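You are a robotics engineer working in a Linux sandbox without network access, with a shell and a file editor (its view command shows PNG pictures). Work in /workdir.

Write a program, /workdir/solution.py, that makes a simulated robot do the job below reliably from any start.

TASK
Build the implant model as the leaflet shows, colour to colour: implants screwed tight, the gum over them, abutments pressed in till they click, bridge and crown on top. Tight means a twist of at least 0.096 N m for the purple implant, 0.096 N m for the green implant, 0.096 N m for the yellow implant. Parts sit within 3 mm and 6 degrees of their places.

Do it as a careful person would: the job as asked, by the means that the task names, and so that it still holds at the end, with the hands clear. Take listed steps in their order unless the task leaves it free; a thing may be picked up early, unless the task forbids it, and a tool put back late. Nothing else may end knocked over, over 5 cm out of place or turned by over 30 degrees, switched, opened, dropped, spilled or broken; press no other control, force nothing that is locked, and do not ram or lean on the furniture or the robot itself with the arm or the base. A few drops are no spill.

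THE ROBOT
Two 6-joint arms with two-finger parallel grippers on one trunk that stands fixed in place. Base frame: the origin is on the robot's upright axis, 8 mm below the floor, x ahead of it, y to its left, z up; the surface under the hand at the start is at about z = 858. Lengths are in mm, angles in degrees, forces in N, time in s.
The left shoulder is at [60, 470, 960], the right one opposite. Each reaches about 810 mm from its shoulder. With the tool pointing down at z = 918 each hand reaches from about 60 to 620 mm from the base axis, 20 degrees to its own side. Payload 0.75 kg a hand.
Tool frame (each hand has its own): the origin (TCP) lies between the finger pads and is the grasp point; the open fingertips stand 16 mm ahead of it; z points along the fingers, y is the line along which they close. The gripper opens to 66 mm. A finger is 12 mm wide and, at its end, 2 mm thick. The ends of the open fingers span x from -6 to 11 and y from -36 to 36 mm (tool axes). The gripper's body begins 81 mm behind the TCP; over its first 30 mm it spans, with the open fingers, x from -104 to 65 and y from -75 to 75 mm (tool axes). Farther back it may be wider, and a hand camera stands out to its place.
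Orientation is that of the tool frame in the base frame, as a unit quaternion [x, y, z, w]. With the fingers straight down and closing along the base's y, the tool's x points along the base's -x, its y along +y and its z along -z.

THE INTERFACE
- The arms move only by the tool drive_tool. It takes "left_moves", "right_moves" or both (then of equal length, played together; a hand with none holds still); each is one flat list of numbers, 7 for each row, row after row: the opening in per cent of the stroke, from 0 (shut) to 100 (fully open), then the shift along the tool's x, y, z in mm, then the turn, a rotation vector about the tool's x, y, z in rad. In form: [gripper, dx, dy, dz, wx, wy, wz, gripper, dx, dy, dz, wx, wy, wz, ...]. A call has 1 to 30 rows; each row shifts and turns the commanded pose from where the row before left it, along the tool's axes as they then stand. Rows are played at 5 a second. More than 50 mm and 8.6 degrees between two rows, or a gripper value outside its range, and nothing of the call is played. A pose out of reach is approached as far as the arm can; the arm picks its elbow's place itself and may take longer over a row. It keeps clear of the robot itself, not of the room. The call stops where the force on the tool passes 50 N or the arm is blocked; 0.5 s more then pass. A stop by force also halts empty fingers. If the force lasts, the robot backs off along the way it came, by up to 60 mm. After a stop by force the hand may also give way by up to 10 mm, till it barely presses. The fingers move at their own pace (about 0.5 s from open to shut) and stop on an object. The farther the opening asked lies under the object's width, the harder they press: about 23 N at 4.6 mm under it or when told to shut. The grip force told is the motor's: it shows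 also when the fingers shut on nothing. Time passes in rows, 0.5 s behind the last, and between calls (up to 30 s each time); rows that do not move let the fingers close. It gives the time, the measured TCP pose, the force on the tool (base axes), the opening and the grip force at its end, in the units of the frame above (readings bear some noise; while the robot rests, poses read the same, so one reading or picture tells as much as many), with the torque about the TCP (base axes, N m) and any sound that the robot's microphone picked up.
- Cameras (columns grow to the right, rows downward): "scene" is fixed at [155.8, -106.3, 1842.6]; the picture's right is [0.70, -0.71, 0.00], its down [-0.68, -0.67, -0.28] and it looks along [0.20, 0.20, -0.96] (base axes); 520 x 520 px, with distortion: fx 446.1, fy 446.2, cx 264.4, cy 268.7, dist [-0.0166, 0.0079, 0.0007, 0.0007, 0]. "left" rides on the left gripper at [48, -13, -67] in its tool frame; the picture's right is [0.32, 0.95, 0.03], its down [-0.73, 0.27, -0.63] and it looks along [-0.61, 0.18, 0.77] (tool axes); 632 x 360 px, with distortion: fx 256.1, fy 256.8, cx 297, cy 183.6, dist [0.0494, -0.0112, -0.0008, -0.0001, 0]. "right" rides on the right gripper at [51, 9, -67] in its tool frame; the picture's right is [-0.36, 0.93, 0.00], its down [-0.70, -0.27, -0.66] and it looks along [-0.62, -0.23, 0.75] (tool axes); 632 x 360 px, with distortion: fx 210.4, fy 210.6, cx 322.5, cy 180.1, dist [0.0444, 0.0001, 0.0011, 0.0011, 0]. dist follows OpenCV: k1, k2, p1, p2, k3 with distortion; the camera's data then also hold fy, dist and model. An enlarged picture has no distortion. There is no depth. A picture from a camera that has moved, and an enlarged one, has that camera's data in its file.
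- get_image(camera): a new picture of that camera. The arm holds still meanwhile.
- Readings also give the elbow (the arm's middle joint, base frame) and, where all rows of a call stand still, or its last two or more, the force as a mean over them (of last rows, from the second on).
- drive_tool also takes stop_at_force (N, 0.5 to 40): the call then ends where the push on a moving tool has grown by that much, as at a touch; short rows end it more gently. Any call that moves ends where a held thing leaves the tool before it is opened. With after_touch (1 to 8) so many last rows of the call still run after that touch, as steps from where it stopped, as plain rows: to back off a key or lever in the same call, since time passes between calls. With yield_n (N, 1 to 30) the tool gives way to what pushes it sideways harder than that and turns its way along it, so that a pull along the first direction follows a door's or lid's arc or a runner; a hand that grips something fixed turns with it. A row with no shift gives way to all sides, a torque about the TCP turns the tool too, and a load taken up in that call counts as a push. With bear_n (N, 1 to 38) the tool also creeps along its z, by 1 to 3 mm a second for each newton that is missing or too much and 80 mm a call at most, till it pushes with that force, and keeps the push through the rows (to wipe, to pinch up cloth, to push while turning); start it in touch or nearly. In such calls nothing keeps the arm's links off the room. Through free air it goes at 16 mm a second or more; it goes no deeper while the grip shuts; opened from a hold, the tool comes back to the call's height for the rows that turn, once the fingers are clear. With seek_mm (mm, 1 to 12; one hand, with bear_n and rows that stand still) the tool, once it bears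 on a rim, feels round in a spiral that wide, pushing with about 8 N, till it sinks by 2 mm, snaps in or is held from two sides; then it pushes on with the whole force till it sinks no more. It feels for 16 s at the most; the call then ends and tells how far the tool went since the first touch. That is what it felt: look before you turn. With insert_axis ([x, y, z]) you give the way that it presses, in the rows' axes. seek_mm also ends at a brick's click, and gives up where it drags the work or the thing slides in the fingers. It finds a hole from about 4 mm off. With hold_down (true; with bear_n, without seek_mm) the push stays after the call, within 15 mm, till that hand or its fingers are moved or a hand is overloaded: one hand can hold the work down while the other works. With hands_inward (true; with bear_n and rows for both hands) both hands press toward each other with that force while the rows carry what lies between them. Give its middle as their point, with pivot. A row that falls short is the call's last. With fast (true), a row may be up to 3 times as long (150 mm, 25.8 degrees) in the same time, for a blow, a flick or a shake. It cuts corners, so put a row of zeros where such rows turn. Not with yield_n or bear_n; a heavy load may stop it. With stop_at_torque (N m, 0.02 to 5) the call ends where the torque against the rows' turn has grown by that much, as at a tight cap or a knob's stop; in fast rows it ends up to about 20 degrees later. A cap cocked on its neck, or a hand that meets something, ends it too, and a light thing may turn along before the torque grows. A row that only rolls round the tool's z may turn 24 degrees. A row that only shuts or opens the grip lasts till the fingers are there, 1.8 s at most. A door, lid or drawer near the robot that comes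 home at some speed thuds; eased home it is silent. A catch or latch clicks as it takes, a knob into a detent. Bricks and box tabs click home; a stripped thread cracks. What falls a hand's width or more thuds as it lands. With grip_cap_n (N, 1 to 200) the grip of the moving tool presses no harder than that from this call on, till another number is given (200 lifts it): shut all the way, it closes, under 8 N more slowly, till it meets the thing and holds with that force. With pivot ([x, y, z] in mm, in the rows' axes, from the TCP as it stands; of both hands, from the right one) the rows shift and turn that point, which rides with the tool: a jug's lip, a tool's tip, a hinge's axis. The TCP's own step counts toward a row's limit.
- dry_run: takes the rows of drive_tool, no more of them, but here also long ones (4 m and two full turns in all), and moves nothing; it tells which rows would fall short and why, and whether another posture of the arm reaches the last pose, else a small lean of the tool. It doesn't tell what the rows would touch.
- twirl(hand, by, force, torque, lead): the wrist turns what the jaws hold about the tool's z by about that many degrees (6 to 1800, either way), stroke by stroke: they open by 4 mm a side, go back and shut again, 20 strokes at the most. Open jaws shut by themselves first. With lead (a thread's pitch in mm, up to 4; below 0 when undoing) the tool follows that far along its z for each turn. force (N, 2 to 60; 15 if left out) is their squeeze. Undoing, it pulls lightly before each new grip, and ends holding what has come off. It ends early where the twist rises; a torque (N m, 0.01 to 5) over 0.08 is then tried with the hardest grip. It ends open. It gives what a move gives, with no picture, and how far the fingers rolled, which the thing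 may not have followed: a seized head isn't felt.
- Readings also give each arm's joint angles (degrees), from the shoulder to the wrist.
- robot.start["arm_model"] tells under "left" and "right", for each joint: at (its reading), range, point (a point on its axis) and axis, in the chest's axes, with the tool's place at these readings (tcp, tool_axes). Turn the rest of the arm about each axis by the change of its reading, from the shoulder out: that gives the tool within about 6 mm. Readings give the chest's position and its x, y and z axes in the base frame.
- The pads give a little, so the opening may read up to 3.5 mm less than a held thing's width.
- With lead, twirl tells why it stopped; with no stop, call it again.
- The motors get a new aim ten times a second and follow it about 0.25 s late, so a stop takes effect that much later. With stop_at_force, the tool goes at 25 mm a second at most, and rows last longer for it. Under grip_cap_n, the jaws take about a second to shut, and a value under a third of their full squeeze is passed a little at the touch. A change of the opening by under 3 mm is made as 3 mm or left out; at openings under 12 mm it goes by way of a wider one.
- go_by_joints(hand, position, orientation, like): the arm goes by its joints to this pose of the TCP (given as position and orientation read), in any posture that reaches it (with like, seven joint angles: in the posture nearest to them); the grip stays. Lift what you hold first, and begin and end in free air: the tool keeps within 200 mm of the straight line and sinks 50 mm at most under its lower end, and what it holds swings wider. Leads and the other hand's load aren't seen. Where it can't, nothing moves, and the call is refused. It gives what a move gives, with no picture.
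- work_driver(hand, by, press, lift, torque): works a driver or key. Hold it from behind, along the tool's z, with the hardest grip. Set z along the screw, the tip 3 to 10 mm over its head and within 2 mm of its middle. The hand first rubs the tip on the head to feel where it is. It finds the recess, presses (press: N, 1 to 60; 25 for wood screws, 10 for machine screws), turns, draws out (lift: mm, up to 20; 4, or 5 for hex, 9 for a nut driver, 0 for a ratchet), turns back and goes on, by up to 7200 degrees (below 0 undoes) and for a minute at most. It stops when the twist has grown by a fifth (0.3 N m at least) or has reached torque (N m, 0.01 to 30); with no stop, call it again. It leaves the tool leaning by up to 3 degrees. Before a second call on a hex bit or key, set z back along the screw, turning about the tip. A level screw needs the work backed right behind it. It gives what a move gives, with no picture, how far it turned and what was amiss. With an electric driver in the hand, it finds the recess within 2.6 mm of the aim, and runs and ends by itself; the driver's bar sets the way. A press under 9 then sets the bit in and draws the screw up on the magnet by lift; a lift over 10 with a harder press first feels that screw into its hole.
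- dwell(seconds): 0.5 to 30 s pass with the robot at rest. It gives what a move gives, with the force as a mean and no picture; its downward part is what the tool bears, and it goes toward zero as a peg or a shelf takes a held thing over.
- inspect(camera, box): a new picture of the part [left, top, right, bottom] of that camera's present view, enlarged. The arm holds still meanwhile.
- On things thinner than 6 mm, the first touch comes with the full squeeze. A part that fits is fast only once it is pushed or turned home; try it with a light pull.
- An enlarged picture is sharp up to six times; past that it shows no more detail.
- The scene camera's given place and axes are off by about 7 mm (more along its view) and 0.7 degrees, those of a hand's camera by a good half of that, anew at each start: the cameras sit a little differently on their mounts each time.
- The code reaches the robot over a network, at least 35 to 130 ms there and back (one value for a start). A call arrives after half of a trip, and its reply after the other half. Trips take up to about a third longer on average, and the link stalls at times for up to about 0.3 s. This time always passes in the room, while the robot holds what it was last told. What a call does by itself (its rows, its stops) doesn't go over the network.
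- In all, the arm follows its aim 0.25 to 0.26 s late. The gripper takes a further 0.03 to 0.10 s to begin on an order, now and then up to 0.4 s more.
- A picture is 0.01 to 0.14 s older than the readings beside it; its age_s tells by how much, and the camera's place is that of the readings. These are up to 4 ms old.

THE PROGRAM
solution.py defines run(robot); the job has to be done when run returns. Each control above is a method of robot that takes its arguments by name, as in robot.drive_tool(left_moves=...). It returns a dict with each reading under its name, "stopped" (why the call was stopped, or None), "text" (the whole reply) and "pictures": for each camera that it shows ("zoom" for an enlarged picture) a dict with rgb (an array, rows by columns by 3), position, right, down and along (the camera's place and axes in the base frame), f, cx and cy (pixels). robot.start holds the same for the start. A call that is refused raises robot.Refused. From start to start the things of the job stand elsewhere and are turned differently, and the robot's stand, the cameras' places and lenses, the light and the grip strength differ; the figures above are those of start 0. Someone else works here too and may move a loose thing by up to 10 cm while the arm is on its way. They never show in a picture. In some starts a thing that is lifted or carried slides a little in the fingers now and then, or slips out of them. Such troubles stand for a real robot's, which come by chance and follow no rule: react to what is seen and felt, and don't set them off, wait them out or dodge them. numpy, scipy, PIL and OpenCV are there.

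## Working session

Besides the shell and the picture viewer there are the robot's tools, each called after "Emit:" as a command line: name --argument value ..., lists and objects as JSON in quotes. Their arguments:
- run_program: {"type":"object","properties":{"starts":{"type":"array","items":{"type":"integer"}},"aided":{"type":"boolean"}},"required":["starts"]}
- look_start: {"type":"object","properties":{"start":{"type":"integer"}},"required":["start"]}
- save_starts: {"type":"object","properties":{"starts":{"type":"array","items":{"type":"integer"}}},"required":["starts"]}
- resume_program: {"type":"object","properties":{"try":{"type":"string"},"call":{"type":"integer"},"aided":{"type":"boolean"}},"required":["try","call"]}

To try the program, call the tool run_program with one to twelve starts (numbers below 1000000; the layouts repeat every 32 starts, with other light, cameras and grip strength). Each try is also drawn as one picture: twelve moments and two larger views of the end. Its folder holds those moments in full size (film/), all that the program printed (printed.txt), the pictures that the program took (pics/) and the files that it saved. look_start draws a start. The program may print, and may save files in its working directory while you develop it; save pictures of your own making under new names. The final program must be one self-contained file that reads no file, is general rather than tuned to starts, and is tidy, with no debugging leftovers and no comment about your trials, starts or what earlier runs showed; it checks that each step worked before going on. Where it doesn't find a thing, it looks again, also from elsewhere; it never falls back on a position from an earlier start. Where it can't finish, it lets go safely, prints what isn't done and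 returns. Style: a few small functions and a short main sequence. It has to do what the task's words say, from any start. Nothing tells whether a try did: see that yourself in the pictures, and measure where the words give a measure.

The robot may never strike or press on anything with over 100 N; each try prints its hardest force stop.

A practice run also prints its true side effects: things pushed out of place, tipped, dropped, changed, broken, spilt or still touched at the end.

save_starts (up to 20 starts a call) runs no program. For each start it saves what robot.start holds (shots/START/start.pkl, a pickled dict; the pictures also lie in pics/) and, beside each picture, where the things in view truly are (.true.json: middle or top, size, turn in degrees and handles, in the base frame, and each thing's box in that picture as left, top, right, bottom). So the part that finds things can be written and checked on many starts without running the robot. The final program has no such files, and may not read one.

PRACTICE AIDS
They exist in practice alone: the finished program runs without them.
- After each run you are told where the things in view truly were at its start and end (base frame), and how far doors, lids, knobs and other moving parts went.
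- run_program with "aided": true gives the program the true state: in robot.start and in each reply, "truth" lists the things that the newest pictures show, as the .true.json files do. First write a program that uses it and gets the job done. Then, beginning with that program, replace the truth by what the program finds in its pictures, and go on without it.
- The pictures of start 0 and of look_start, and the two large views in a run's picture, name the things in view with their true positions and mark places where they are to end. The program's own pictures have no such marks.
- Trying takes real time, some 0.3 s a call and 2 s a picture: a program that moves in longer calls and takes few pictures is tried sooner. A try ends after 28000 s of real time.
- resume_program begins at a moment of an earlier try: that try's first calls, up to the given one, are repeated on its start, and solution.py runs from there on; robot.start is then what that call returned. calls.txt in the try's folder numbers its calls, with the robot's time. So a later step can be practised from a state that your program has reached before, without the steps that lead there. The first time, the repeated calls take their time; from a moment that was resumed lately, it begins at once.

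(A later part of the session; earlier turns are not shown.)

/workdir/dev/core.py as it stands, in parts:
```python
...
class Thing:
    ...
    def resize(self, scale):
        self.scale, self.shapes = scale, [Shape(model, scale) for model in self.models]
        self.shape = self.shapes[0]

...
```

Emit:
run_program --starts '[278,279,280,281,282,283,284,285,286,287,288,289]'

```text
start 278: the program ran to its end; ended at 1533 s after 957 calls; force stops 0; side effects: none; picture: runs/064_start278/film.png
truly, at the start (base frame, mm): gum mask middle [415.0, -311.0, 864.0], turned 7.0 degrees; single crown middle [262.0, 274.0, 873.0], turned -17.0 degrees; dental bridge middle [318.0, 188.0, 873.0], turned 12.0 degrees; purple implant middle [416.0, 270.0, 867.0], turned -110.0 degrees; green implant middle [278.0, 334.0, 867.0], turned -58.0 degrees; yellow implant middle [465.0, 117.0, 867.0], turned 156.0 degrees; green abutment middle [517.0, -279.0, 866.0], turned -81.0 degrees; yellow abutment middle [272.0, -25.0, 871.0], turned 122.0 degrees; purple abutment middle [517.0, -180.0, 866.0], turned -160.0 degrees; implant stand middle [368.0, 107.0, 874.0], turned -88.0 degrees; abutment stand middle [421.0, -204.0, 880.0], turned -44.0 degrees; jawbone model middle [366.0, -53.0, 884.0], turned -96.0 degrees; end lamp lower arm middle [637.0, -160.0, 1135.0], turned to 0.0 degrees (shut -30.0, open 30.0); end lamp swivel middle [607.0, -183.0, 903.0], turned to 0.0 degrees (shut -70.0, open 70.0); implant model leaflet middle [626.0, 114.0, 982.0], turned -99.0 degrees
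truly, at the end (base frame, mm): gum mask middle [359.0, -56.0, 917.0], turned -98.0 degrees; single crown middle [367.0, 3.0, 943.0], turned -98.0 degrees; dental bridge middle [357.0, -75.0, 941.0], turned -98.0 degrees; purple implant middle [362.0, -36.0, 903.0], turned 125.0 degrees; green implant middle [352.0, -114.0, 903.0], turned 129.0 degrees; yellow implant middle [367.0, 2.0, 904.0], turned -95.0 degrees; yellow abutment middle [367.0, 2.0, 930.0], turned -120.0 degrees; implant stand middle [343.0, 107.0, 874.0], turned -88.0 degrees; jawbone model middle [359.0, -56.0, 884.0], turned -98.0 degrees; abutment stand middle [399.0, -193.0, 880.0], turned -70.0 degrees
truly, parts that move: end lamp lower arm turns from -30 (shut) to 30 (open) degrees: 0 at the start, 0 to 0 on the way, 0 at the end; end lamp swivel turns from -70 (shut) to 70 (open) degrees: 0 at the start, 0 to 0 on the way, 0 at the end; teaching lamp lower arm turns from -30 (shut) to 30 (open) degrees: 0 at the start, 0 to 0 on the way, 0 at the end; syringe screw plunger turns from 0 (shut) to 360 (open) degrees: -0 at the start, -0 to -0 on the way, -0 at the end; syringe screw plunger turns from 0 (shut) to 360 (open) degrees: 0 at the start, 0 to 0 on the way, 0 at the end; syringe screw plunger turns from 0 (shut) to 360 (open) degrees: -0 at the start, -0 to -0 on the way, -0 at the end; syringe screw plunger turns from 0 (shut) to 360 (open) degrees: 0 at the start, 0 to 0 on the way, 0 at the end; syringe screw plunger turns from 0 (shut) to 360 (open) degrees: 0 at the start, 0 to 0 on the way, 0 at the end

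start 279: the program ran to its end; ended at 1472 s after 934 calls; force stops 0; side effects: none; picture: runs/064_start279/film.png
truly, at the start (base frame, mm): gum mask middle [396.0, -267.0, 855.0], turned -14.0 degrees; single crown middle [606.0, 272.0, 863.0], turned -155.0 degrees; dental bridge middle [524.0, 213.0, 863.0], turned -18.0 degrees; purple implant middle [531.0, 293.0, 858.0], turned 70.0 degrees; green implant middle [535.0, 369.0, 858.0], turned 87.0 degrees; yellow implant middle [557.0, -78.0, 857.0], turned 161.0 degrees; green abutment middle [433.0, -246.0, 862.0], turned -147.0 degrees; yellow abutment middle [403.0, -128.0, 857.0], turned -164.0 degrees; purple abutment middle [524.0, -253.0, 857.0], turned -132.0 degrees; abutment stand middle [404.0, -186.0, 857.0], turned -104.0 degrees; jawbone model middle [460.0, -19.0, 875.0], turned -104.0 degrees; implant stand middle [511.0, 138.0, 870.0], turned -176.0 degrees; end lamp lower arm middle [698.0, -194.0, 1125.0], turned to 0.0 degrees (shut -30.0, open 30.0); end lamp swivel middle [663.0, -207.0, 893.0], turned to 0.0 degrees (shut -70.0, open 70.0)
truly, at the end (base frame, mm): gum mask middle [450.0, -22.0, 909.0], turned -102.0 degrees; single crown middle [462.0, 37.0, 934.0], turned 78.0 degrees; dental bridge middle [446.0, -41.0, 934.0], turned -101.0 degrees; purple implant middle [454.0, -2.0, 894.0], turned -156.0 degrees; green abutment middle [438.0, -80.0, 921.0], turned -112.0 degrees; yellow abutment middle [462.0, 38.0, 921.0], turned -46.0 degrees; abutment stand middle [404.0, -186.0, 857.0], turned -104.0 degrees; jawbone model middle [450.0, -21.0, 875.0], turned -101.0 degrees
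truly, parts that move: end lamp lower arm turns from -30 (shut) to 30 (open) degrees: 0 at the start, 0 to 0 on the way, 0 at the end; end lamp swivel turns from -70 (shut) to 70 (open) degrees: 0 at the start, 0 to 0 on the way, 0 at the end; syringe screw plunger turns from 0 (shut) to 360 (open) degrees: 0 at the start, 0 to 0 on the way, 0 at the end; syringe screw plunger turns from 0 (shut) to 360 (open) degrees: -0 at the start, -0 to -0 on the way, -0 at the end; syringe screw plunger turns from 0 (shut) to 360 (open) degrees: 0 at the start, 0 to 0 on the way, 0 at the end; teaching lamp lower arm turns from -30 (shut) to 30 (open) degrees: 0 at the start, 0 to 0 on the way, 0 at the end; teaching lamp swivel turns from -70 (shut) to 70 (open) degrees: -0 at the start, -0 to -0 on the way, -0 at the end; syringe screw plunger turns from 0 (shut) to 360 (open) degrees: 0 at the start, 0 to 0 on the way, 0 at the end

start 280: the program ran to its end; ended at 1563 s after 909 calls; force stops 0; side effects: none; picture: runs/064_start280/film.png
truly, at the start (base frame, mm): gum mask middle [428.0, -315.0, 853.0], turned -12.0 degrees; single crown middle [642.0, 284.0, 862.0], turned -105.0 degrees; dental bridge middle [498.0, 218.0, 862.0], turned 153.0 degrees; purple implant middle [545.0, -43.0, 856.0], turned -40.0 degrees; green implant middle [360.0, 50.0, 857.0], turned 93.0 degrees; yellow implant middle [546.0, 326.0, 856.0], turned 120.0 degrees; green abutment middle [562.0, -219.0, 856.0], turned -90.0 degrees; yellow abutment middle [527.0, -201.0, 855.0], turned -119.0 degrees; purple abutment middle [550.0, -269.0, 861.0], turned 29.0 degrees; abutment stand middle [407.0, -201.0, 869.0], turned -113.0 degrees; jawbone model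 middle [433.0, -33.0, 874.0], turned -104.0 degrees; end lamp lower arm middle [672.0, -210.0, 1123.0], turned to 0.0 degrees (shut -30.0, open 30.0); end lamp swivel middle [637.0, -223.0, 892.0], turned to 0.0 degrees (shut -70.0, open 70.0); implant stand middle [480.0, 128.0, 863.0], turned -103.0 degrees
truly, at the end (base frame, mm): gum mask middle [433.0, -33.0, 909.0], turned -105.0 degrees; single crown middle [448.0, 27.0, 934.0], turned -104.0 degrees; dental bridge middle [428.0, -52.0, 934.0], turned 76.0 degrees; purple implant middle [438.0, -13.0, 894.0], turned 8.0 degrees; green implant middle [418.0, -92.0, 894.0], turned -58.0 degrees; abutment stand middle [407.0, -201.0, 869.0], turned -113.0 degrees; jawbone model middle [433.0, -33.0, 874.0], turned -104.0 degrees
truly, parts that move: end lamp lower arm turns from -30 (shut) to 30 (open) degrees: 0 at the start, 0 to 0 on the way, 0 at the end; end lamp swivel turns from -70 (shut) to 70 (open) degrees: 0 at the start, 0 to 0 on the way, 0 at the end; syringe screw plunger turns from 0 (shut) to 360 (open) degrees: -0 at the start, -0 to -0 on the way, -0 at the end; syringe screw plunger turns from 0 (shut) to 360 (open) degrees: -0 at the start, -0 to -0 on the way, -0 at the end; syringe screw plunger turns from 0 (shut) to 360 (open) degrees: 0 at the start, 0 to 0 on the way, 0 at the end; teaching lamp lower arm turns from -30 (shut) to 30 (open) degrees: 0 at the start, 0 to 0 on the way, 0 at the end; syringe screw plunger turns from 0 (shut) to 360 (open) degrees: -0 at the start, -0 to -0 on the way, -0 at the end; teaching lamp swivel turns from -70 (shut) to 70 (open) degrees: -0 at the start, -0 to -0 on the way, -0 at the end

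start 281: the program ran to its end; ended at 1956 s after 1145 calls; force stops 0; side effects: none; picture: runs/064_start281/film.png
truly, at the start (base frame, mm): gum mask middle [610.0, -341.0, 858.0], turned 176.0 degrees; single crown middle [393.0, 142.0, 866.0], turned 43.0 degrees; dental bridge middle [552.0, 197.0, 866.0], turned 107.0 degrees; purple implant middle [450.0, 187.0, 861.0], turned -155.0 degrees; green implant middle [384.0, 283.0, 861.0], turned -161.0 degrees; yellow implant middle [590.0, 65.0, 860.0], turned -161.0 degrees; green abutment middle [576.0, -6.0, 860.0], turned -123.0 degrees; yellow abutment middle [477.0, -316.0, 860.0], turned -130.0 degrees; purple abutment middle [408.0, -353.0, 860.0], turned -145.0 degrees; jawbone model middle [498.0, -93.0, 877.0], turned -81.0 degrees; implant stand middle [492.0, 70.0, 873.0], turned 17.0 degrees; teaching lamp lower arm middle [714.0, 616.0, 1113.0], turned to 0.0 degrees (shut -30.0, open 30.0); abutment stand middle [539.0, -256.0, 860.0], turned -85.0 degrees; teaching lamp swivel middle [664.0, 588.0, 896.0], turned to -0.0 degrees (shut -70.0, open 70.0)
truly, at the end (base frame, mm): gum mask middle [492.0, -101.0, 911.0], turned -87.0 degrees; single crown middle [489.0, -42.0, 935.0], turned 94.0 degrees; dental bridge middle [493.0, -121.0, 935.0], turned 94.0 degrees
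truly, parts that move: teaching lamp lower arm turns from -30 (shut) to 30 (open) degrees: 0 at the start, 0 to 0 on the way, 0 at the end; teaching lamp swivel turns from -70 (shut) to 70 (open) degrees: -0 at the start, -0 to -0 on the way, -0 at the end; end lamp lower arm turns from -30 (shut) to 30 (open) degrees: 0 at the start, 0 to 0 on the way, 0 at the end; end lamp swivel turns from -70 (shut) to 70 (open) degrees: 0 at the start, 0 to 0 on the way, 0 at the end; syringe screw plunger turns from 0 (shut) to 360 (open) degrees: 0 at the start, 0 to 0 on the way, 0 at the end; syringe screw plunger turns from 0 (shut) to 360 (open) degrees: 0 at the start, 0 to 0 on the way, 0 at the end; syringe screw plunger turns from 0 (shut) to 360 (open) degrees: 0 at the start, 0 to 0 on the way, 0 at the end; syringe screw plunger turns from 0 (shut) to 360 (open) degrees: 0 at the start, 0 to 0 on the way, 0 at the end

start 282: the program ran to its end; ended at 1646 s after 1083 calls; force stops 0; side effects: none; picture: runs/064_start282/film.png
truly, at the start (base frame, mm): gum mask middle [414.0, -196.0, 860.0], turned 2.0 degrees; single crown middle [518.0, 440.0, 869.0], turned -121.0 degrees; dental bridge middle [444.0, 297.0, 869.0], turned -8.0 degrees; purple implant middle [358.0, 427.0, 863.0], turned 123.0 degrees; green implant middle [487.0, 23.0, 863.0], turned -119.0 degrees; yellow implant middle [472.0, 113.0, 863.0], turned 111.0 degrees; green abutment middle [488.0, -118.0, 862.0], turned 95.0 degrees; yellow abutment middle [505.0, -60.0, 862.0], turned 42.0 degrees; purple abutment middle [389.0, -70.0, 867.0], turned 37.0 degrees; abutment stand middle [388.0, -122.0, 876.0], turned 176.0 degrees; jawbone model middle [368.0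, 43.0, 880.0], turned -88.0 degrees; implant stand middle [374.0, 221.0, 870.0], turned -109.0 degrees; end lamp lower arm middle [647.0, -61.0, 1130.0], turned to 0.0 degrees (shut -30.0, open 30.0); end lamp swivel middle [617.0, -83.0, 898.0], turned to 0.0 degrees (shut -70.0, open 70.0); implant model leaflet middle [665.0, 163.0, 978.0], turned -93.0 degrees
truly, at the end (base frame, mm): gum mask middle [357.0, 51.0, 914.0], turned -89.0 degrees; single crown middle [356.0, 111.0, 939.0], turned -90.0 degrees; dental bridge middle [357.0, 31.0, 939.0], turned -89.0 degrees; purple implant middle [356.0, 71.0, 900.0], turned -155.0 degrees; green implant middle [357.0, -9.0, 900.0], turned 174.0 degrees; yellow implant middle [356.0, 111.0, 900.0], turned 147.0 degrees; implant stand middle [374.0, 221.0, 870.0], turned -109.0 degrees; jawbone model middle [357.0, 51.0, 880.0], turned -90.0 degrees; abutment stand middle [388.0, -122.0, 876.0], turned 178.0 degrees
truly, parts that move: end lamp lower arm turns from -30 (shut) to 30 (open) degrees: 0 at the start, 0 to 0 on the way, 0 at the end; end lamp swivel turns from -70 (shut) to 70 (open) degrees: 0 at the start, 0 to 0 on the way, 0 at the end; syringe screw plunger turns from 0 (shut) to 360 (open) degrees: 0 at the start, 0 to 0 on the way, 0 at the end; syringe screw plunger turns from 0 (shut) to 360 (open) degrees: 0 at the start, 0 to 0 on the way, 0 at the end; syringe screw plunger turns from 0 (shut) to 360 (open) degrees: 0 at the start, 0 to 0 on the way, 0 at the end; syringe screw plunger turns from 0 (shut) to 360 (open) degrees: 0 at the start, 0 to 0 on the way, 0 at the end; teaching lamp swivel turns from -70 (shut) to 70 (open) degrees: -0 at the start, -0 to -0 on the way, -0 at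 the end; teaching lamp lower arm turns from -30 (shut) to 30 (open) degrees: 0 at the start, 0 to 0 on the way, 0 at the end

start 283: the program ran to its end; ended at 1570 s after 1062 calls; force stops 0; side effects: none; picture: runs/064_start283/film.png
truly, at the start (base frame, mm): gum mask middle [514.0, -314.0, 857.0], turned 10.0 degrees; single crown middle [461.0, 330.0, 866.0], turned 87.0 degrees; dental bridge middle [485.0, 237.0, 866.0], turned -168.0 degrees; purple implant middle [589.0, -65.0, 860.0], turned -72.0 degrees; green implant middle [546.0, 304.0, 861.0], turned -30.0 degrees; yellow implant middle [580.0, 64.0, 860.0], turned 18.0 degrees; green abutment middle [480.0, -274.0, 859.0], turned -172.0 degrees; yellow abutment middle [620.0, -127.0, 859.0], turned -42.0 degrees; purple abutment middle [570.0, -230.0, 859.0], turned 144.0 degrees; teaching lamp lower arm middle [657.0, 678.0, 1112.0], turned to 0.0 degrees (shut -30.0, open 30.0); teaching lamp swivel middle [609.0, 646.0, 896.0], turned to -0.0 degrees (shut -70.0, open 70.0); syringe screw plunger middle [742.0, 604.0, 940.0], turned to -0.0 degrees (shut 0.0, open 360.0); syringe screw plunger middle [760.0, 610.0, 940.0], turned to 0.0 degrees (shut 0.0, open 360.0); syringe screw plunger middle [752.0, 573.0, 940.0], turned to 0.0 degrees (shut 0.0, open 360.0); enamel syringe middle [742.0, 604.0, 889.0], turned 113.0 degrees
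truly, at the end (base frame, mm): gum mask middle [469.0, -41.0, 912.0], turned -78.0 degrees; single crown middle [457.0, 19.0, 937.0], turned -77.0 degrees; dental bridge middle [474.0, -60.0, 937.0], turned 102.0 degrees; green implant middle [483.0, -99.0, 897.0], turned 1.0 degrees; implant stand middle [464.0, 130.0, 873.0], turned -175.0 degrees
truly, parts that move: teaching lamp lower arm turns from -30 (shut) to 30 (open) degrees: 0 at the start, 0 to 0 on the way, 0 at the end; teaching lamp swivel turns from -70 (shut) to 70 (open) degrees: -0 at the start, -0 to -0 on the way, -0 at the end; syringe screw plunger turns from 0 (shut) to 360 (open) degrees: -0 at the start, -0 to -0 on the way, -0 at the end; syringe screw plunger turns from 0 (shut) to 360 (open) degrees: 0 at the start, 0 to 0 on the way, 0 at the end; syringe screw plunger turns from 0 (shut) to 360 (open) degrees: 0 at the start, 0 to 0 on the way, 0 at the end; end lamp lower arm turns from -30 (shut) to 30 (open) degrees: 0 at the start, 0 to 0 on the way, 0 at the end; end lamp swivel turns from -70 (shut) to 70 (open) degrees: 0 at the start, 0 to 0 on the way, 0 at the end; syringe screw plunger turns from 0 (shut) to 360 (open) degrees: -0 at the start, -0 to -0 on the way, -0 at the end

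start 284: the program ran to its end; ended at 1529 s after 978 calls; force stops 0; side effects: none; picture: runs/064_start284/film.png
truly, at the start (base frame, mm): gum mask middle [496.0, -245.0, 866.0], turned 2.0 degrees; single crown middle [547.0, 317.0, 874.0], turned 80.0 degrees; dental bridge middle [469.0, 248.0, 874.0], turned -4.0 degrees; purple implant middle [348.0, -60.0, 869.0], turned 103.0 degrees; green implant middle [386.0, 136.0, 869.0], turned -148.0 degrees; yellow implant middle [425.0, 374.0, 868.0], turned 28.0 degrees; green abutment middle [512.0, -41.0, 868.0], turned -157.0 degrees; yellow abutment middle [341.0, 50.0, 868.0], turned 172.0 degrees; purple abutment middle [570.0, 28.0, 873.0], turned -38.0 degrees; jawbone model middle [446.0, 4.0, 886.0], turned -100.0 degrees; abutment stand middle [445.0, -158.0, 882.0], turned -137.0 degrees; implant stand middle [489.0, 164.0, 882.0], turned -35.0 degrees; end lamp lower arm middle [700.0, -152.0, 1136.0], turned to 0.0 degrees (shut -30.0, open 30.0); end lamp swivel middle [666.0, -169.0, 904.0], turned to 0.0 degrees (shut -70.0, open 70.0)
truly, at the end (base frame, mm): gum mask middle [444.0, 5.0, 921.0], turned -99.0 degrees; single crown middle [454.0, 66.0, 947.0], turned 83.0 degrees; dental bridge middle [441.0, -14.0, 947.0], turned -99.0 degrees; purple implant middle [447.0, 26.0, 906.0], turned -123.0 degrees; green implant middle [435.0, -55.0, 906.0], turned 177.0 degrees; yellow abutment middle [453.0, 66.0, 933.0], turned -48.0 degrees; purple abutment middle [447.0, 26.0, 933.0], turned -25.0 degrees; abutment stand middle [445.0, -157.0, 882.0], turned -172.0 degrees; jawbone model middle [444.0, 6.0, 886.0], turned -99.0 degrees
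truly, parts that move: end lamp lower arm turns from -30 (shut) to 30 (open) degrees: 0 at the start, 0 to 0 on the way, 0 at the end; end lamp swivel turns from -70 (shut) to 70 (open) degrees: 0 at the start, 0 to 0 on the way, 0 at the end; syringe screw plunger turns from 0 (shut) to 360 (open) degrees: 0 at the start, 0 to 0 on the way, 0 at the end; syringe screw plunger turns from 0 (shut) to 360 (open) degrees: 0 at the start, 0 to 0 on the way, 0 at the end; syringe screw plunger turns from 0 (shut) to 360 (open) degrees: 0 at the start, 0 to 0 on the way, 0 at the end

start 285: the program ran to its end; ended at 1222 s after 778 calls; force stops 0; side effects: none; picture: runs/064_start285/film.png
truly, at the start (base frame, mm): gum mask middle [444.0, -358.0, 848.0], turned 16.0 degrees; single crown middle [503.0, 142.0, 857.0], turned -1.0 degrees; dental bridge middle [500.0, -55.0, 857.0], turned 93.0 degrees; purple implant middle [359.0, 219.0, 851.0], turned 62.0 degrees; green implant middle [436.0, 229.0, 852.0], turned 147.0 degrees; yellow implant middle [518.0, 291.0, 851.0], turned 1.0 degrees; green abutment middle [514.0, -156.0, 850.0], turned -176.0 degrees; yellow abutment middle [538.0, -246.0, 850.0], turned -71.0 degrees; purple abutment middle [389.0, -315.0, 850.0], turned -171.0 degrees; implant stand middle [419.0, 86.0, 858.0], turned -113.0 degrees; jawbone model middle [408.0, -86.0, 869.0], turned -74.0 degrees; abutment stand middle [428.0, -258.0, 851.0], turned -93.0 degrees; implant model leaflet middle [645.0, 79.0, 965.0], turned -90.0 degrees; end lamp lower arm middle [687.0, -202.0, 1119.0], turned to 0.0 degrees (shut -30.0, open 30.0); end lamp swivel middle [656.0, -224.0, 887.0], turned to 0.0 degrees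 (shut -70.0, open 70.0)
truly, at the end (base frame, mm): gum mask middle [405.0, -88.0, 903.0], turned -74.0 degrees; single crown middle [388.0, -30.0, 928.0], turned -73.0 degrees; dental bridge middle [410.0, -107.0, 928.0], turned 106.0 degrees; purple implant middle [399.0, -68.0, 888.0], turned -169.0 degrees; green implant middle [421.0, -146.0, 888.0], turned 170.0 degrees; yellow implant middle [389.0, -30.0, 888.0], turned 126.0 degrees; jawbone model middle [405.0, -88.0, 869.0], turned -74.0 degrees; implant stand middle [419.0, 86.0, 858.0], turned -113.0 degrees; abutment stand middle [428.0, -258.0, 851.0], turned -93.0 degrees
truly, parts that move: end lamp lower arm turns from -30 (shut) to 30 (open) degrees: 0 at the start, 0 to 0 on the way, 0 at the end; end lamp swivel turns from -70 (shut) to 70 (open) degrees: 0 at the start, 0 to 0 on the way, 0 at the end; teaching lamp lower arm turns from -30 (shut) to 30 (open) degrees: 0 at the start, 0 to 0 on the way, 0 at the end; syringe screw plunger turns from 0 (shut) to 360 (open) degrees: 0 at the start, 0 to 0 on the way, 0 at the end; syringe screw plunger turns from 0 (shut) to 360 (open) degrees: 0 at the start, 0 to 0 on the way, 0 at the end; teaching lamp swivel turns from -70 (shut) to 70 (open) degrees: -0 at the start, -0 to -0 on the way, -0 at the end; syringe screw plunger turns from 0 (shut) to 360 (open) degrees: 0 at the start, 0 to 0 on the way, 0 at the end; syringe screw plunger turns from 0 (shut) to 360 (open) degrees: 0 at the start, 0 to 0 on the way, 0 at the end

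start 286: the program ran to its end; ended at 1287 s after 814 calls; force stops 0; side effects: none; picture: runs/064_start286/film.png
truly, at the start (base frame, mm): gum mask middle [435.0, -278.0, 857.0], turned -18.0 degrees; single crown middle [378.0, 322.0, 866.0], turned 4.0 degrees; dental bridge middle [451.0, 231.0, 866.0], turned -9.0 degrees; purple implant middle [525.0, 303.0, 860.0], turned 82.0 degrees; green implant middle [503.0, 42.0, 861.0], turned 88.0 degrees; yellow implant middle [467.0, 402.0, 860.0], turned -175.0 degrees; green abutment middle [286.0, -210.0, 859.0], turned -143.0 degrees; yellow abutment middle [451.0, -110.0, 859.0], turned 96.0 degrees; purple abutment middle [518.0, -230.0, 859.0], turned 112.0 degrees; jawbone model middle [397.0, -5.0, 878.0], turned -96.0 degrees; abutment stand middle [432.0, -183.0, 860.0], turned -111.0 degrees; implant stand middle [425.0, 157.0, 874.0], turned -53.0 degrees; end lamp lower arm middle [660.0, -143.0, 1128.0], turned to 0.0 degrees (shut -30.0, open 30.0); end lamp swivel middle [627.0, -161.0, 896.0], turned to 0.0 degrees (shut -70.0, open 70.0); implant model leaflet middle [677.0, 142.0, 977.0], turned -106.0 degrees
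truly, at the end (base frame, mm): gum mask middle [392.0, -3.0, 913.0], turned -95.0 degrees; single crown middle [398.0, 58.0, 939.0], turned 85.0 degrees; dental bridge middle [391.0, -24.0, 939.0], turned -95.0 degrees; purple implant middle [395.0, 17.0, 898.0], turned 175.0 degrees; green implant middle [387.0, -64.0, 898.0], turned 157.0 degrees; yellow implant middle [398.0, 58.0, 898.0], turned 90.0 degrees; green abutment middle [387.0, -64.0, 925.0], turned -60.0 degrees; implant stand middle [425.0, 157.0, 874.0], turned -53.0 degrees; abutment stand middle [420.0, -161.0, 860.0], turned -111.0 degrees; jawbone model middle [393.0, -3.0, 878.0], turned -95.0 degrees
truly, parts that move: end lamp lower arm turns from -30 (shut) to 30 (open) degrees: 0 at the start, 0 to 0 on the way, 0 at the end; end lamp swivel turns from -70 (shut) to 70 (open) degrees: 0 at the start, 0 to 0 on the way, 0 at the end; teaching lamp lower arm turns from -30 (shut) to 30 (open) degrees: 0 at the start, 0 to 0 on the way, 0 at the end; teaching lamp swivel turns from -70 (shut) to 70 (open) degrees: -0 at the start, -0 to -0 on the way, -0 at the end; syringe screw plunger turns from 0 (shut) to 360 (open) degrees: -0 at the start, -0 to -0 on the way, -0 at the end; syringe screw plunger turns from 0 (shut) to 360 (open) degrees: -0 at the start, -0 to -0 on the way, -0 at the end; syringe screw plunger turns from 0 (shut) to 360 (open) degrees: 0 at the start, 0 to 0 on the way, 0 at the end; syringe screw plunger turns from 0 (shut) to 360 (open) degrees: -0 at the start, -0 to -0 on the way, -0 at the end

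start 287: the program ran to its end; ended at 1508 s after 972 calls; force stops 0; side effects: none; picture: runs/064_start287/film.png
truly, at the start (base frame, mm): gum mask middle [380.0, -322.0, 855.0], turned -5.0 degrees; single crown middle [294.0, 177.0, 864.0], turned -14.0 degrees; dental bridge middle [410.0, 176.0, 864.0], turned -22.0 degrees; purple implant middle [460.0, 309.0, 858.0], turned 116.0 degrees; green implant middle [456.0, -1.0, 859.0], turned -150.0 degrees; yellow implant middle [271.0, -165.0, 858.0], turned -143.0 degrees; green abutment middle [443.0, -86.0, 857.0], turned -160.0 degrees; yellow abutment middle [432.0, -282.0, 858.0], turned -146.0 degrees; purple abutment middle [457.0, -170.0, 858.0], turned -125.0 degrees; abutment stand middle [390.0, -245.0, 858.0], turned -91.0 degrees; implant stand middle [386.0, 87.0, 872.0], turned -25.0 degrees; jawbone model middle [363.0, -77.0, 876.0], turned -93.0 degrees; end lamp lower arm middle [632.0, -203.0, 1125.0], turned to 0.0 degrees (shut -30.0, open 30.0); end lamp swivel middle [601.0, -223.0, 893.0], turned to 0.0 degrees (shut -70.0, open 70.0); implant model leaflet middle [621.0, 59.0, 971.0], turned -97.0 degrees
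truly, at the end (base frame, mm): gum mask middle [356.0, -82.0, 912.0], turned -92.0 degrees; single crown middle [357.0, -18.0, 938.0], turned -91.0 degrees; dental bridge middle [355.0, -102.0, 938.0], turned -92.0 degrees; green implant middle [353.0, -144.0, 897.0], turned -36.0 degrees; yellow implant middle [357.0, -19.0, 897.0], turned 4.0 degrees; yellow abutment middle [357.0, -19.0, 925.0], turned 21.0 degrees; jawbone model middle [355.0, -81.0, 876.0], turned -92.0 degrees; implant stand middle [386.0, 87.0, 872.0], turned -25.0 degrees; abutment stand middle [390.0, -230.0, 858.0], turned -79.0 degrees
truly, parts that move: end lamp lower arm turns from -30 (shut) to 30 (open) degrees: 0 at the start, 0 to 0 on the way, 0 at the end; end lamp swivel turns from -70 (shut) to 70 (open) degrees: 0 at the start, 0 to 0 on the way, 0 at the end; syringe screw plunger turns from 0 (shut) to 360 (open) degrees: -0 at the start, -0 to -0 on the way, -0 at the end; teaching lamp lower arm turns from -30 (shut) to 30 (open) degrees: 0 at the start, 0 to 0 on the way, 0 at the end; syringe screw plunger turns from 0 (shut) to 360 (open) degrees: -0 at the start, -0 to -0 on the way, -0 at the end; syringe screw plunger turns from 0 (shut) to 360 (open) degrees: -0 at the start, -0 to -0 on the way, -0 at the end; teaching lamp swivel turns from -70 (shut) to 70 (open) degrees: -0 at the start, -0 to -0 on the way, -0 at the end; syringe screw plunger turns from 0 (shut) to 360 (open) degrees: 0 at the start, 0 to 0 on the way, 0 at the end

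start 288: the program ran to its end; ended at 1263 s after 772 calls; force stops 0; side effects: none; picture: runs/064_start288/film.png
truly, at the start (base frame, mm): gum mask middle [390.0, -209.0, 865.0], turned -19.0 degrees; single crown middle [539.0, 391.0, 873.0], turned 174.0 degrees; dental bridge middle [458.0, 295.0, 873.0], turned 167.0 degrees; purple implant middle [555.0, 322.0, 868.0], turned 109.0 degrees; green implant middle [455.0, 406.0, 868.0], turned -39.0 degrees; yellow implant middle [518.0, -78.0, 868.0], turned 71.0 degrees; green abutment middle [491.0, -38.0, 867.0], turned 179.0 degrees; yellow abutment middle [522.0, -186.0, 872.0], turned 19.0 degrees; purple abutment middle [537.0, -272.0, 867.0], turned -78.0 degrees; abutment stand middle [409.0, -140.0, 867.0], turned -101.0 degrees; jawbone model middle [423.0, 24.0, 885.0], turned -101.0 degrees; implant stand middle [477.0, 196.0, 880.0], turned 64.0 degrees; end lamp lower arm middle [675.0, -139.0, 1135.0], turned to 0.0 degrees (shut -30.0, open 30.0); end lamp swivel middle [641.0, -155.0, 904.0], turned to 0.0 degrees (shut -70.0, open 70.0)
truly, at the end (base frame, mm): gum mask middle [420.0, 24.0, 918.0], turned -100.0 degrees; single crown middle [431.0, 83.0, 942.0], turned -102.0 degrees; dental bridge middle [417.0, 5.0, 942.0], turned -101.0 degrees; purple implant middle [424.0, 44.0, 904.0], turned -139.0 degrees; abutment stand middle [409.0, -140.0, 867.0], turned -101.0 degrees; jawbone model middle [421.0, 25.0, 885.0], turned -101.0 degrees; implant stand middle [477.0, 196.0, 880.0], turned 64.0 degrees
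truly, parts that move: end lamp lower arm turns from -30 (shut) to 30 (open) degrees: 0 at the start, 0 to 0 on the way, 0 at the end; end lamp swivel turns from -70 (shut) to 70 (open) degrees: 0 at the start, 0 to 0 on the way, 0 at the end; syringe screw plunger turns from 0 (shut) to 360 (open) degrees: 0 at the start, 0 to 0 on the way, 0 at the end; teaching lamp lower arm turns from -30 (shut) to 30 (open) degrees: 0 at the start, 0 to 0 on the way, 0 at the end; syringe screw plunger turns from 0 (shut) to 360 (open) degrees: 0 at the start, 0 to 0 on the way, 0 at the end; teaching lamp swivel turns from -70 (shut) to 70 (open) degrees: -0 at the start, -0 to -0 on the way, -0 at the end; syringe screw plunger turns from 0 (shut) to 360 (open) degrees: 0 at the start, 0 to 0 on the way, 0 at the end

start 289: the program ran to its end; ended at 1377 s after 871 calls; force stops 0; side effects: none; picture: runs/064_start289/film.png
truly, at the start (base frame, mm): gum mask middle [354.0, -387.0, 865.0], turned -18.0 degrees; single crown middle [406.0, 127.0, 874.0], turned -45.0 degrees; dental bridge middle [409.0, 293.0, 874.0], turned 14.0 degrees; purple implant middle [273.0, 130.0, 868.0], turned -130.0 degrees; green implant middle [326.0, 121.0, 868.0], turned 157.0 degrees; yellow implant middle [458.0, 164.0, 867.0], turned -159.0 degrees; green abutment middle [395.0, -352.0, 867.0], turned -101.0 degrees; yellow abutment middle [477.0, -70.0, 867.0], turned 42.0 degrees; purple abutment middle [297.0, -370.0, 877.0], turned 165.0 degrees; implant stand middle [372.0, 24.0, 875.0], turned -89.0 degrees; jawbone model middle [353.0, -148.0, 885.0], turned -92.0 degrees; abutment stand middle [382.0, -305.0, 867.0], turned -93.0 degrees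; end lamp lower arm middle [626.0, -268.0, 1135.0], turned to 0.0 degrees (shut -30.0, open 30.0); end lamp swivel middle [594.0, -289.0, 903.0], turned to 0.0 degrees (shut -70.0, open 70.0); implant model leaflet middle [613.0, -13.0, 986.0], turned -95.0 degrees
truly, at the end (base frame, mm): gum mask middle [348.0, -148.0, 920.0], turned -91.0 degrees; single crown middle [350.0, -86.0, 945.0], turned -91.0 degrees; dental bridge middle [348.0, -168.0, 945.0], turned -91.0 degrees; purple implant middle [349.0, -127.0, 905.0], turned 57.0 degrees; green implant middle [347.0, -208.0, 905.0], turned 118.0 degrees; yellow implant middle [350.0, -87.0, 905.0], turned 29.0 degrees; yellow abutment middle [350.0, -87.0, 932.0], turned 16.0 degrees; jawbone model middle [349.0, -147.0, 885.0], turned -91.0 degrees; implant stand middle [372.0, 24.0, 875.0], turned -89.0 degrees; abutment stand middle [382.0, -305.0, 867.0], turned -93.0 degrees
truly, parts that move: end lamp lower arm turns from -30 (shut) to 30 (open) degrees: 0 at the start, 0 to 0 on the way, 0 at the end; end lamp swivel turns from -70 (shut) to 70 (open) degrees: 0 at the start, 0 to 0 on the way, 0 at the end; teaching lamp lower arm turns from -30 (shut) to 30 (open) degrees: 0 at the start, 0 to 0 on the way, 0 at the end; syringe screw plunger turns from 0 (shut) to 360 (open) degrees: -0 at the start, -0 to -0 on the way, -0 at the end; syringe screw plunger turns from 0 (shut) to 360 (open) degrees: -0 at the start, -0 to -0 on the way, -0 at the end; syringe screw plunger turns from 0 (shut) to 360 (open) degrees: 0 at the start, 0 to 0 on the way, 0 at the end; syringe screw plunger turns from 0 (shut) to 360 (open) degrees: -0 at the start, -0 to -0 on the way, -0 at the end; syringe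 screw plunger turns from 0 (shut) to 360 (open) degrees: -0 at the start, -0 to -0 on the way, -0 at the end
```

```bash
cd /workdir; for d in runs/064_*; do echo "$d printed: [$(cat $d/printed.txt)]"; done; ls runs/064_start278/film; tail -3 runs/064_start278/calls.txt; python - <<'EOF'
import glob,cv2,numpy as np
ims=[]
for d in sorted(glob.glob('/workdir/runs/064_*')):
    f=sorted(glob.glob(d+'/pics/*_zoom.png'),key=lambda f:int(f.split('/')[-1].split('_')[0]))[-1]
    im=cv2.resize(cv2.imread(f),(300,171));cv2.putText(im,d[-3:],(4,16),0,.55,(0,0,255),2);ims.append(im)
cv2.imwrite('/workdir/tmp/m.png',np.vstack([np.hstack(ims[i:i+4]) for i in range(0,12,4)]))
EOF
```

```text
runs/064_start278 printed: []
runs/064_start279 printed: []
runs/064_start280 printed: []
runs/064_start281 printed: []
runs/064_start282 printed: []
runs/064_start283 printed: []
runs/064_start284 printed: []
runs/064_start285 printed: []
runs/064_start286 printed: []
runs/064_start287 printed: []
runs/064_start288 printed: []
runs/064_start289 printed: []
00_0s.png
01_54s.png
02_100s.png
03_168s.png
04_264s.png
05_362s.png
06_553s.png
07_717s.png
08_884s.png
09_1088s.png
10_1272s.png
11_1533s.png
955 1527.8 s inspect
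956 1532.5 s drive_tool
957 1533.3 s go_by_joints
```

View /workdir/tmp/m.png

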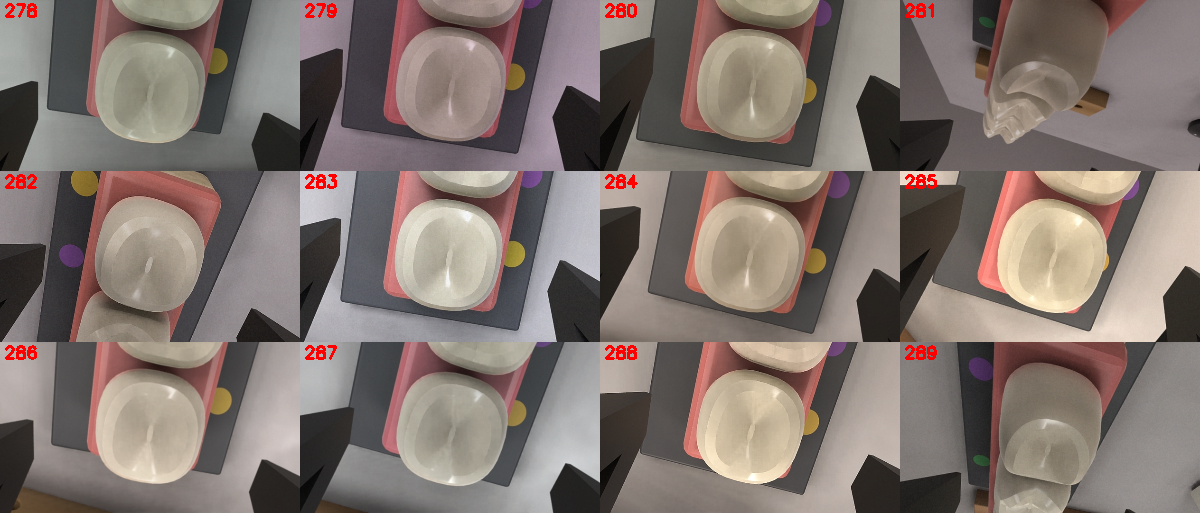

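View /workdir/runs/064_start281/film.png

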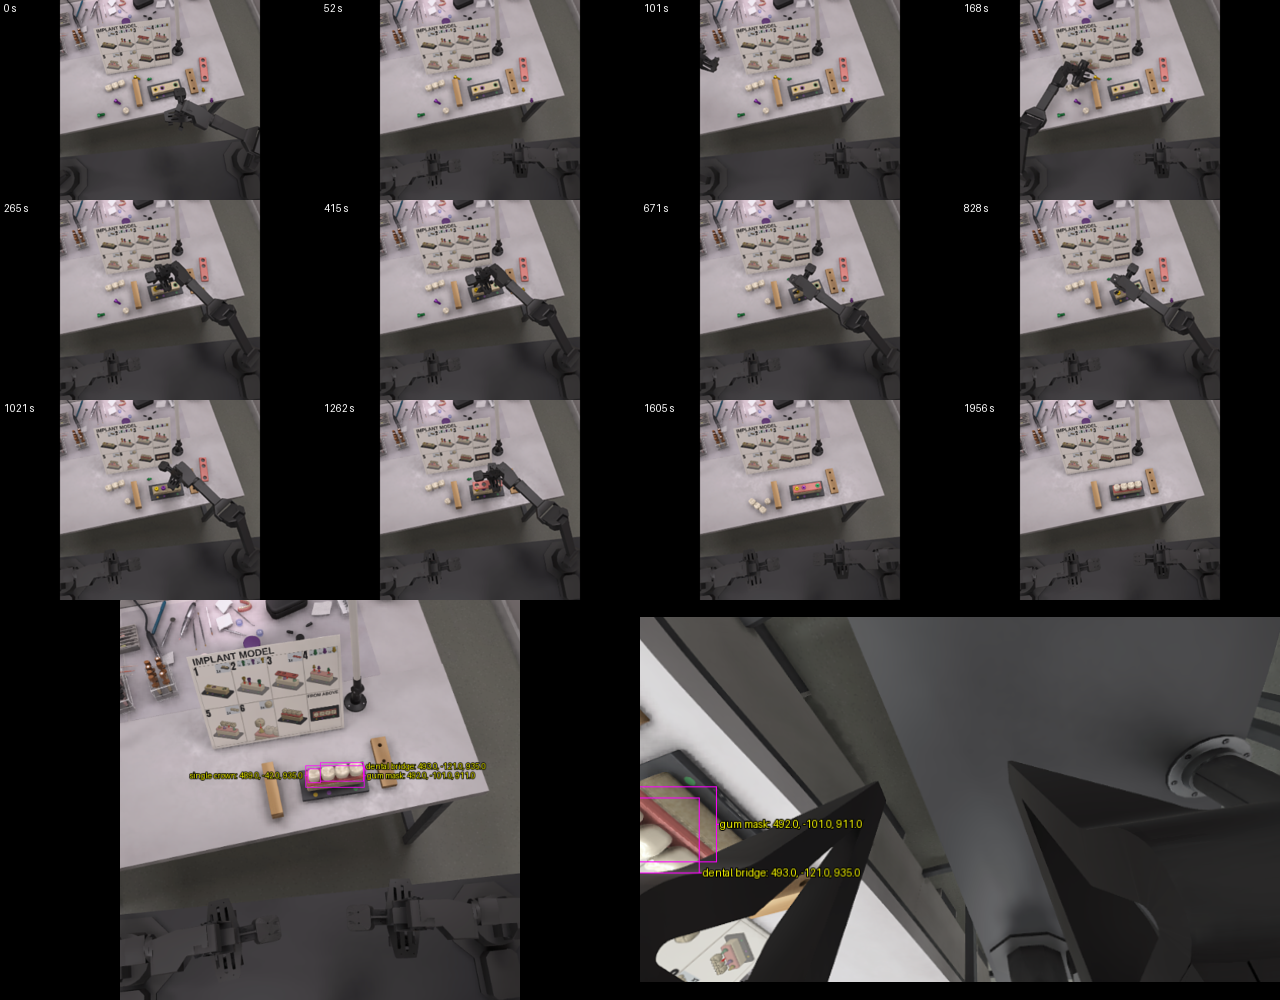

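```bash
cd /workdir; cmp solution.py tmp/final_064.py
```

```text
(no output)
```

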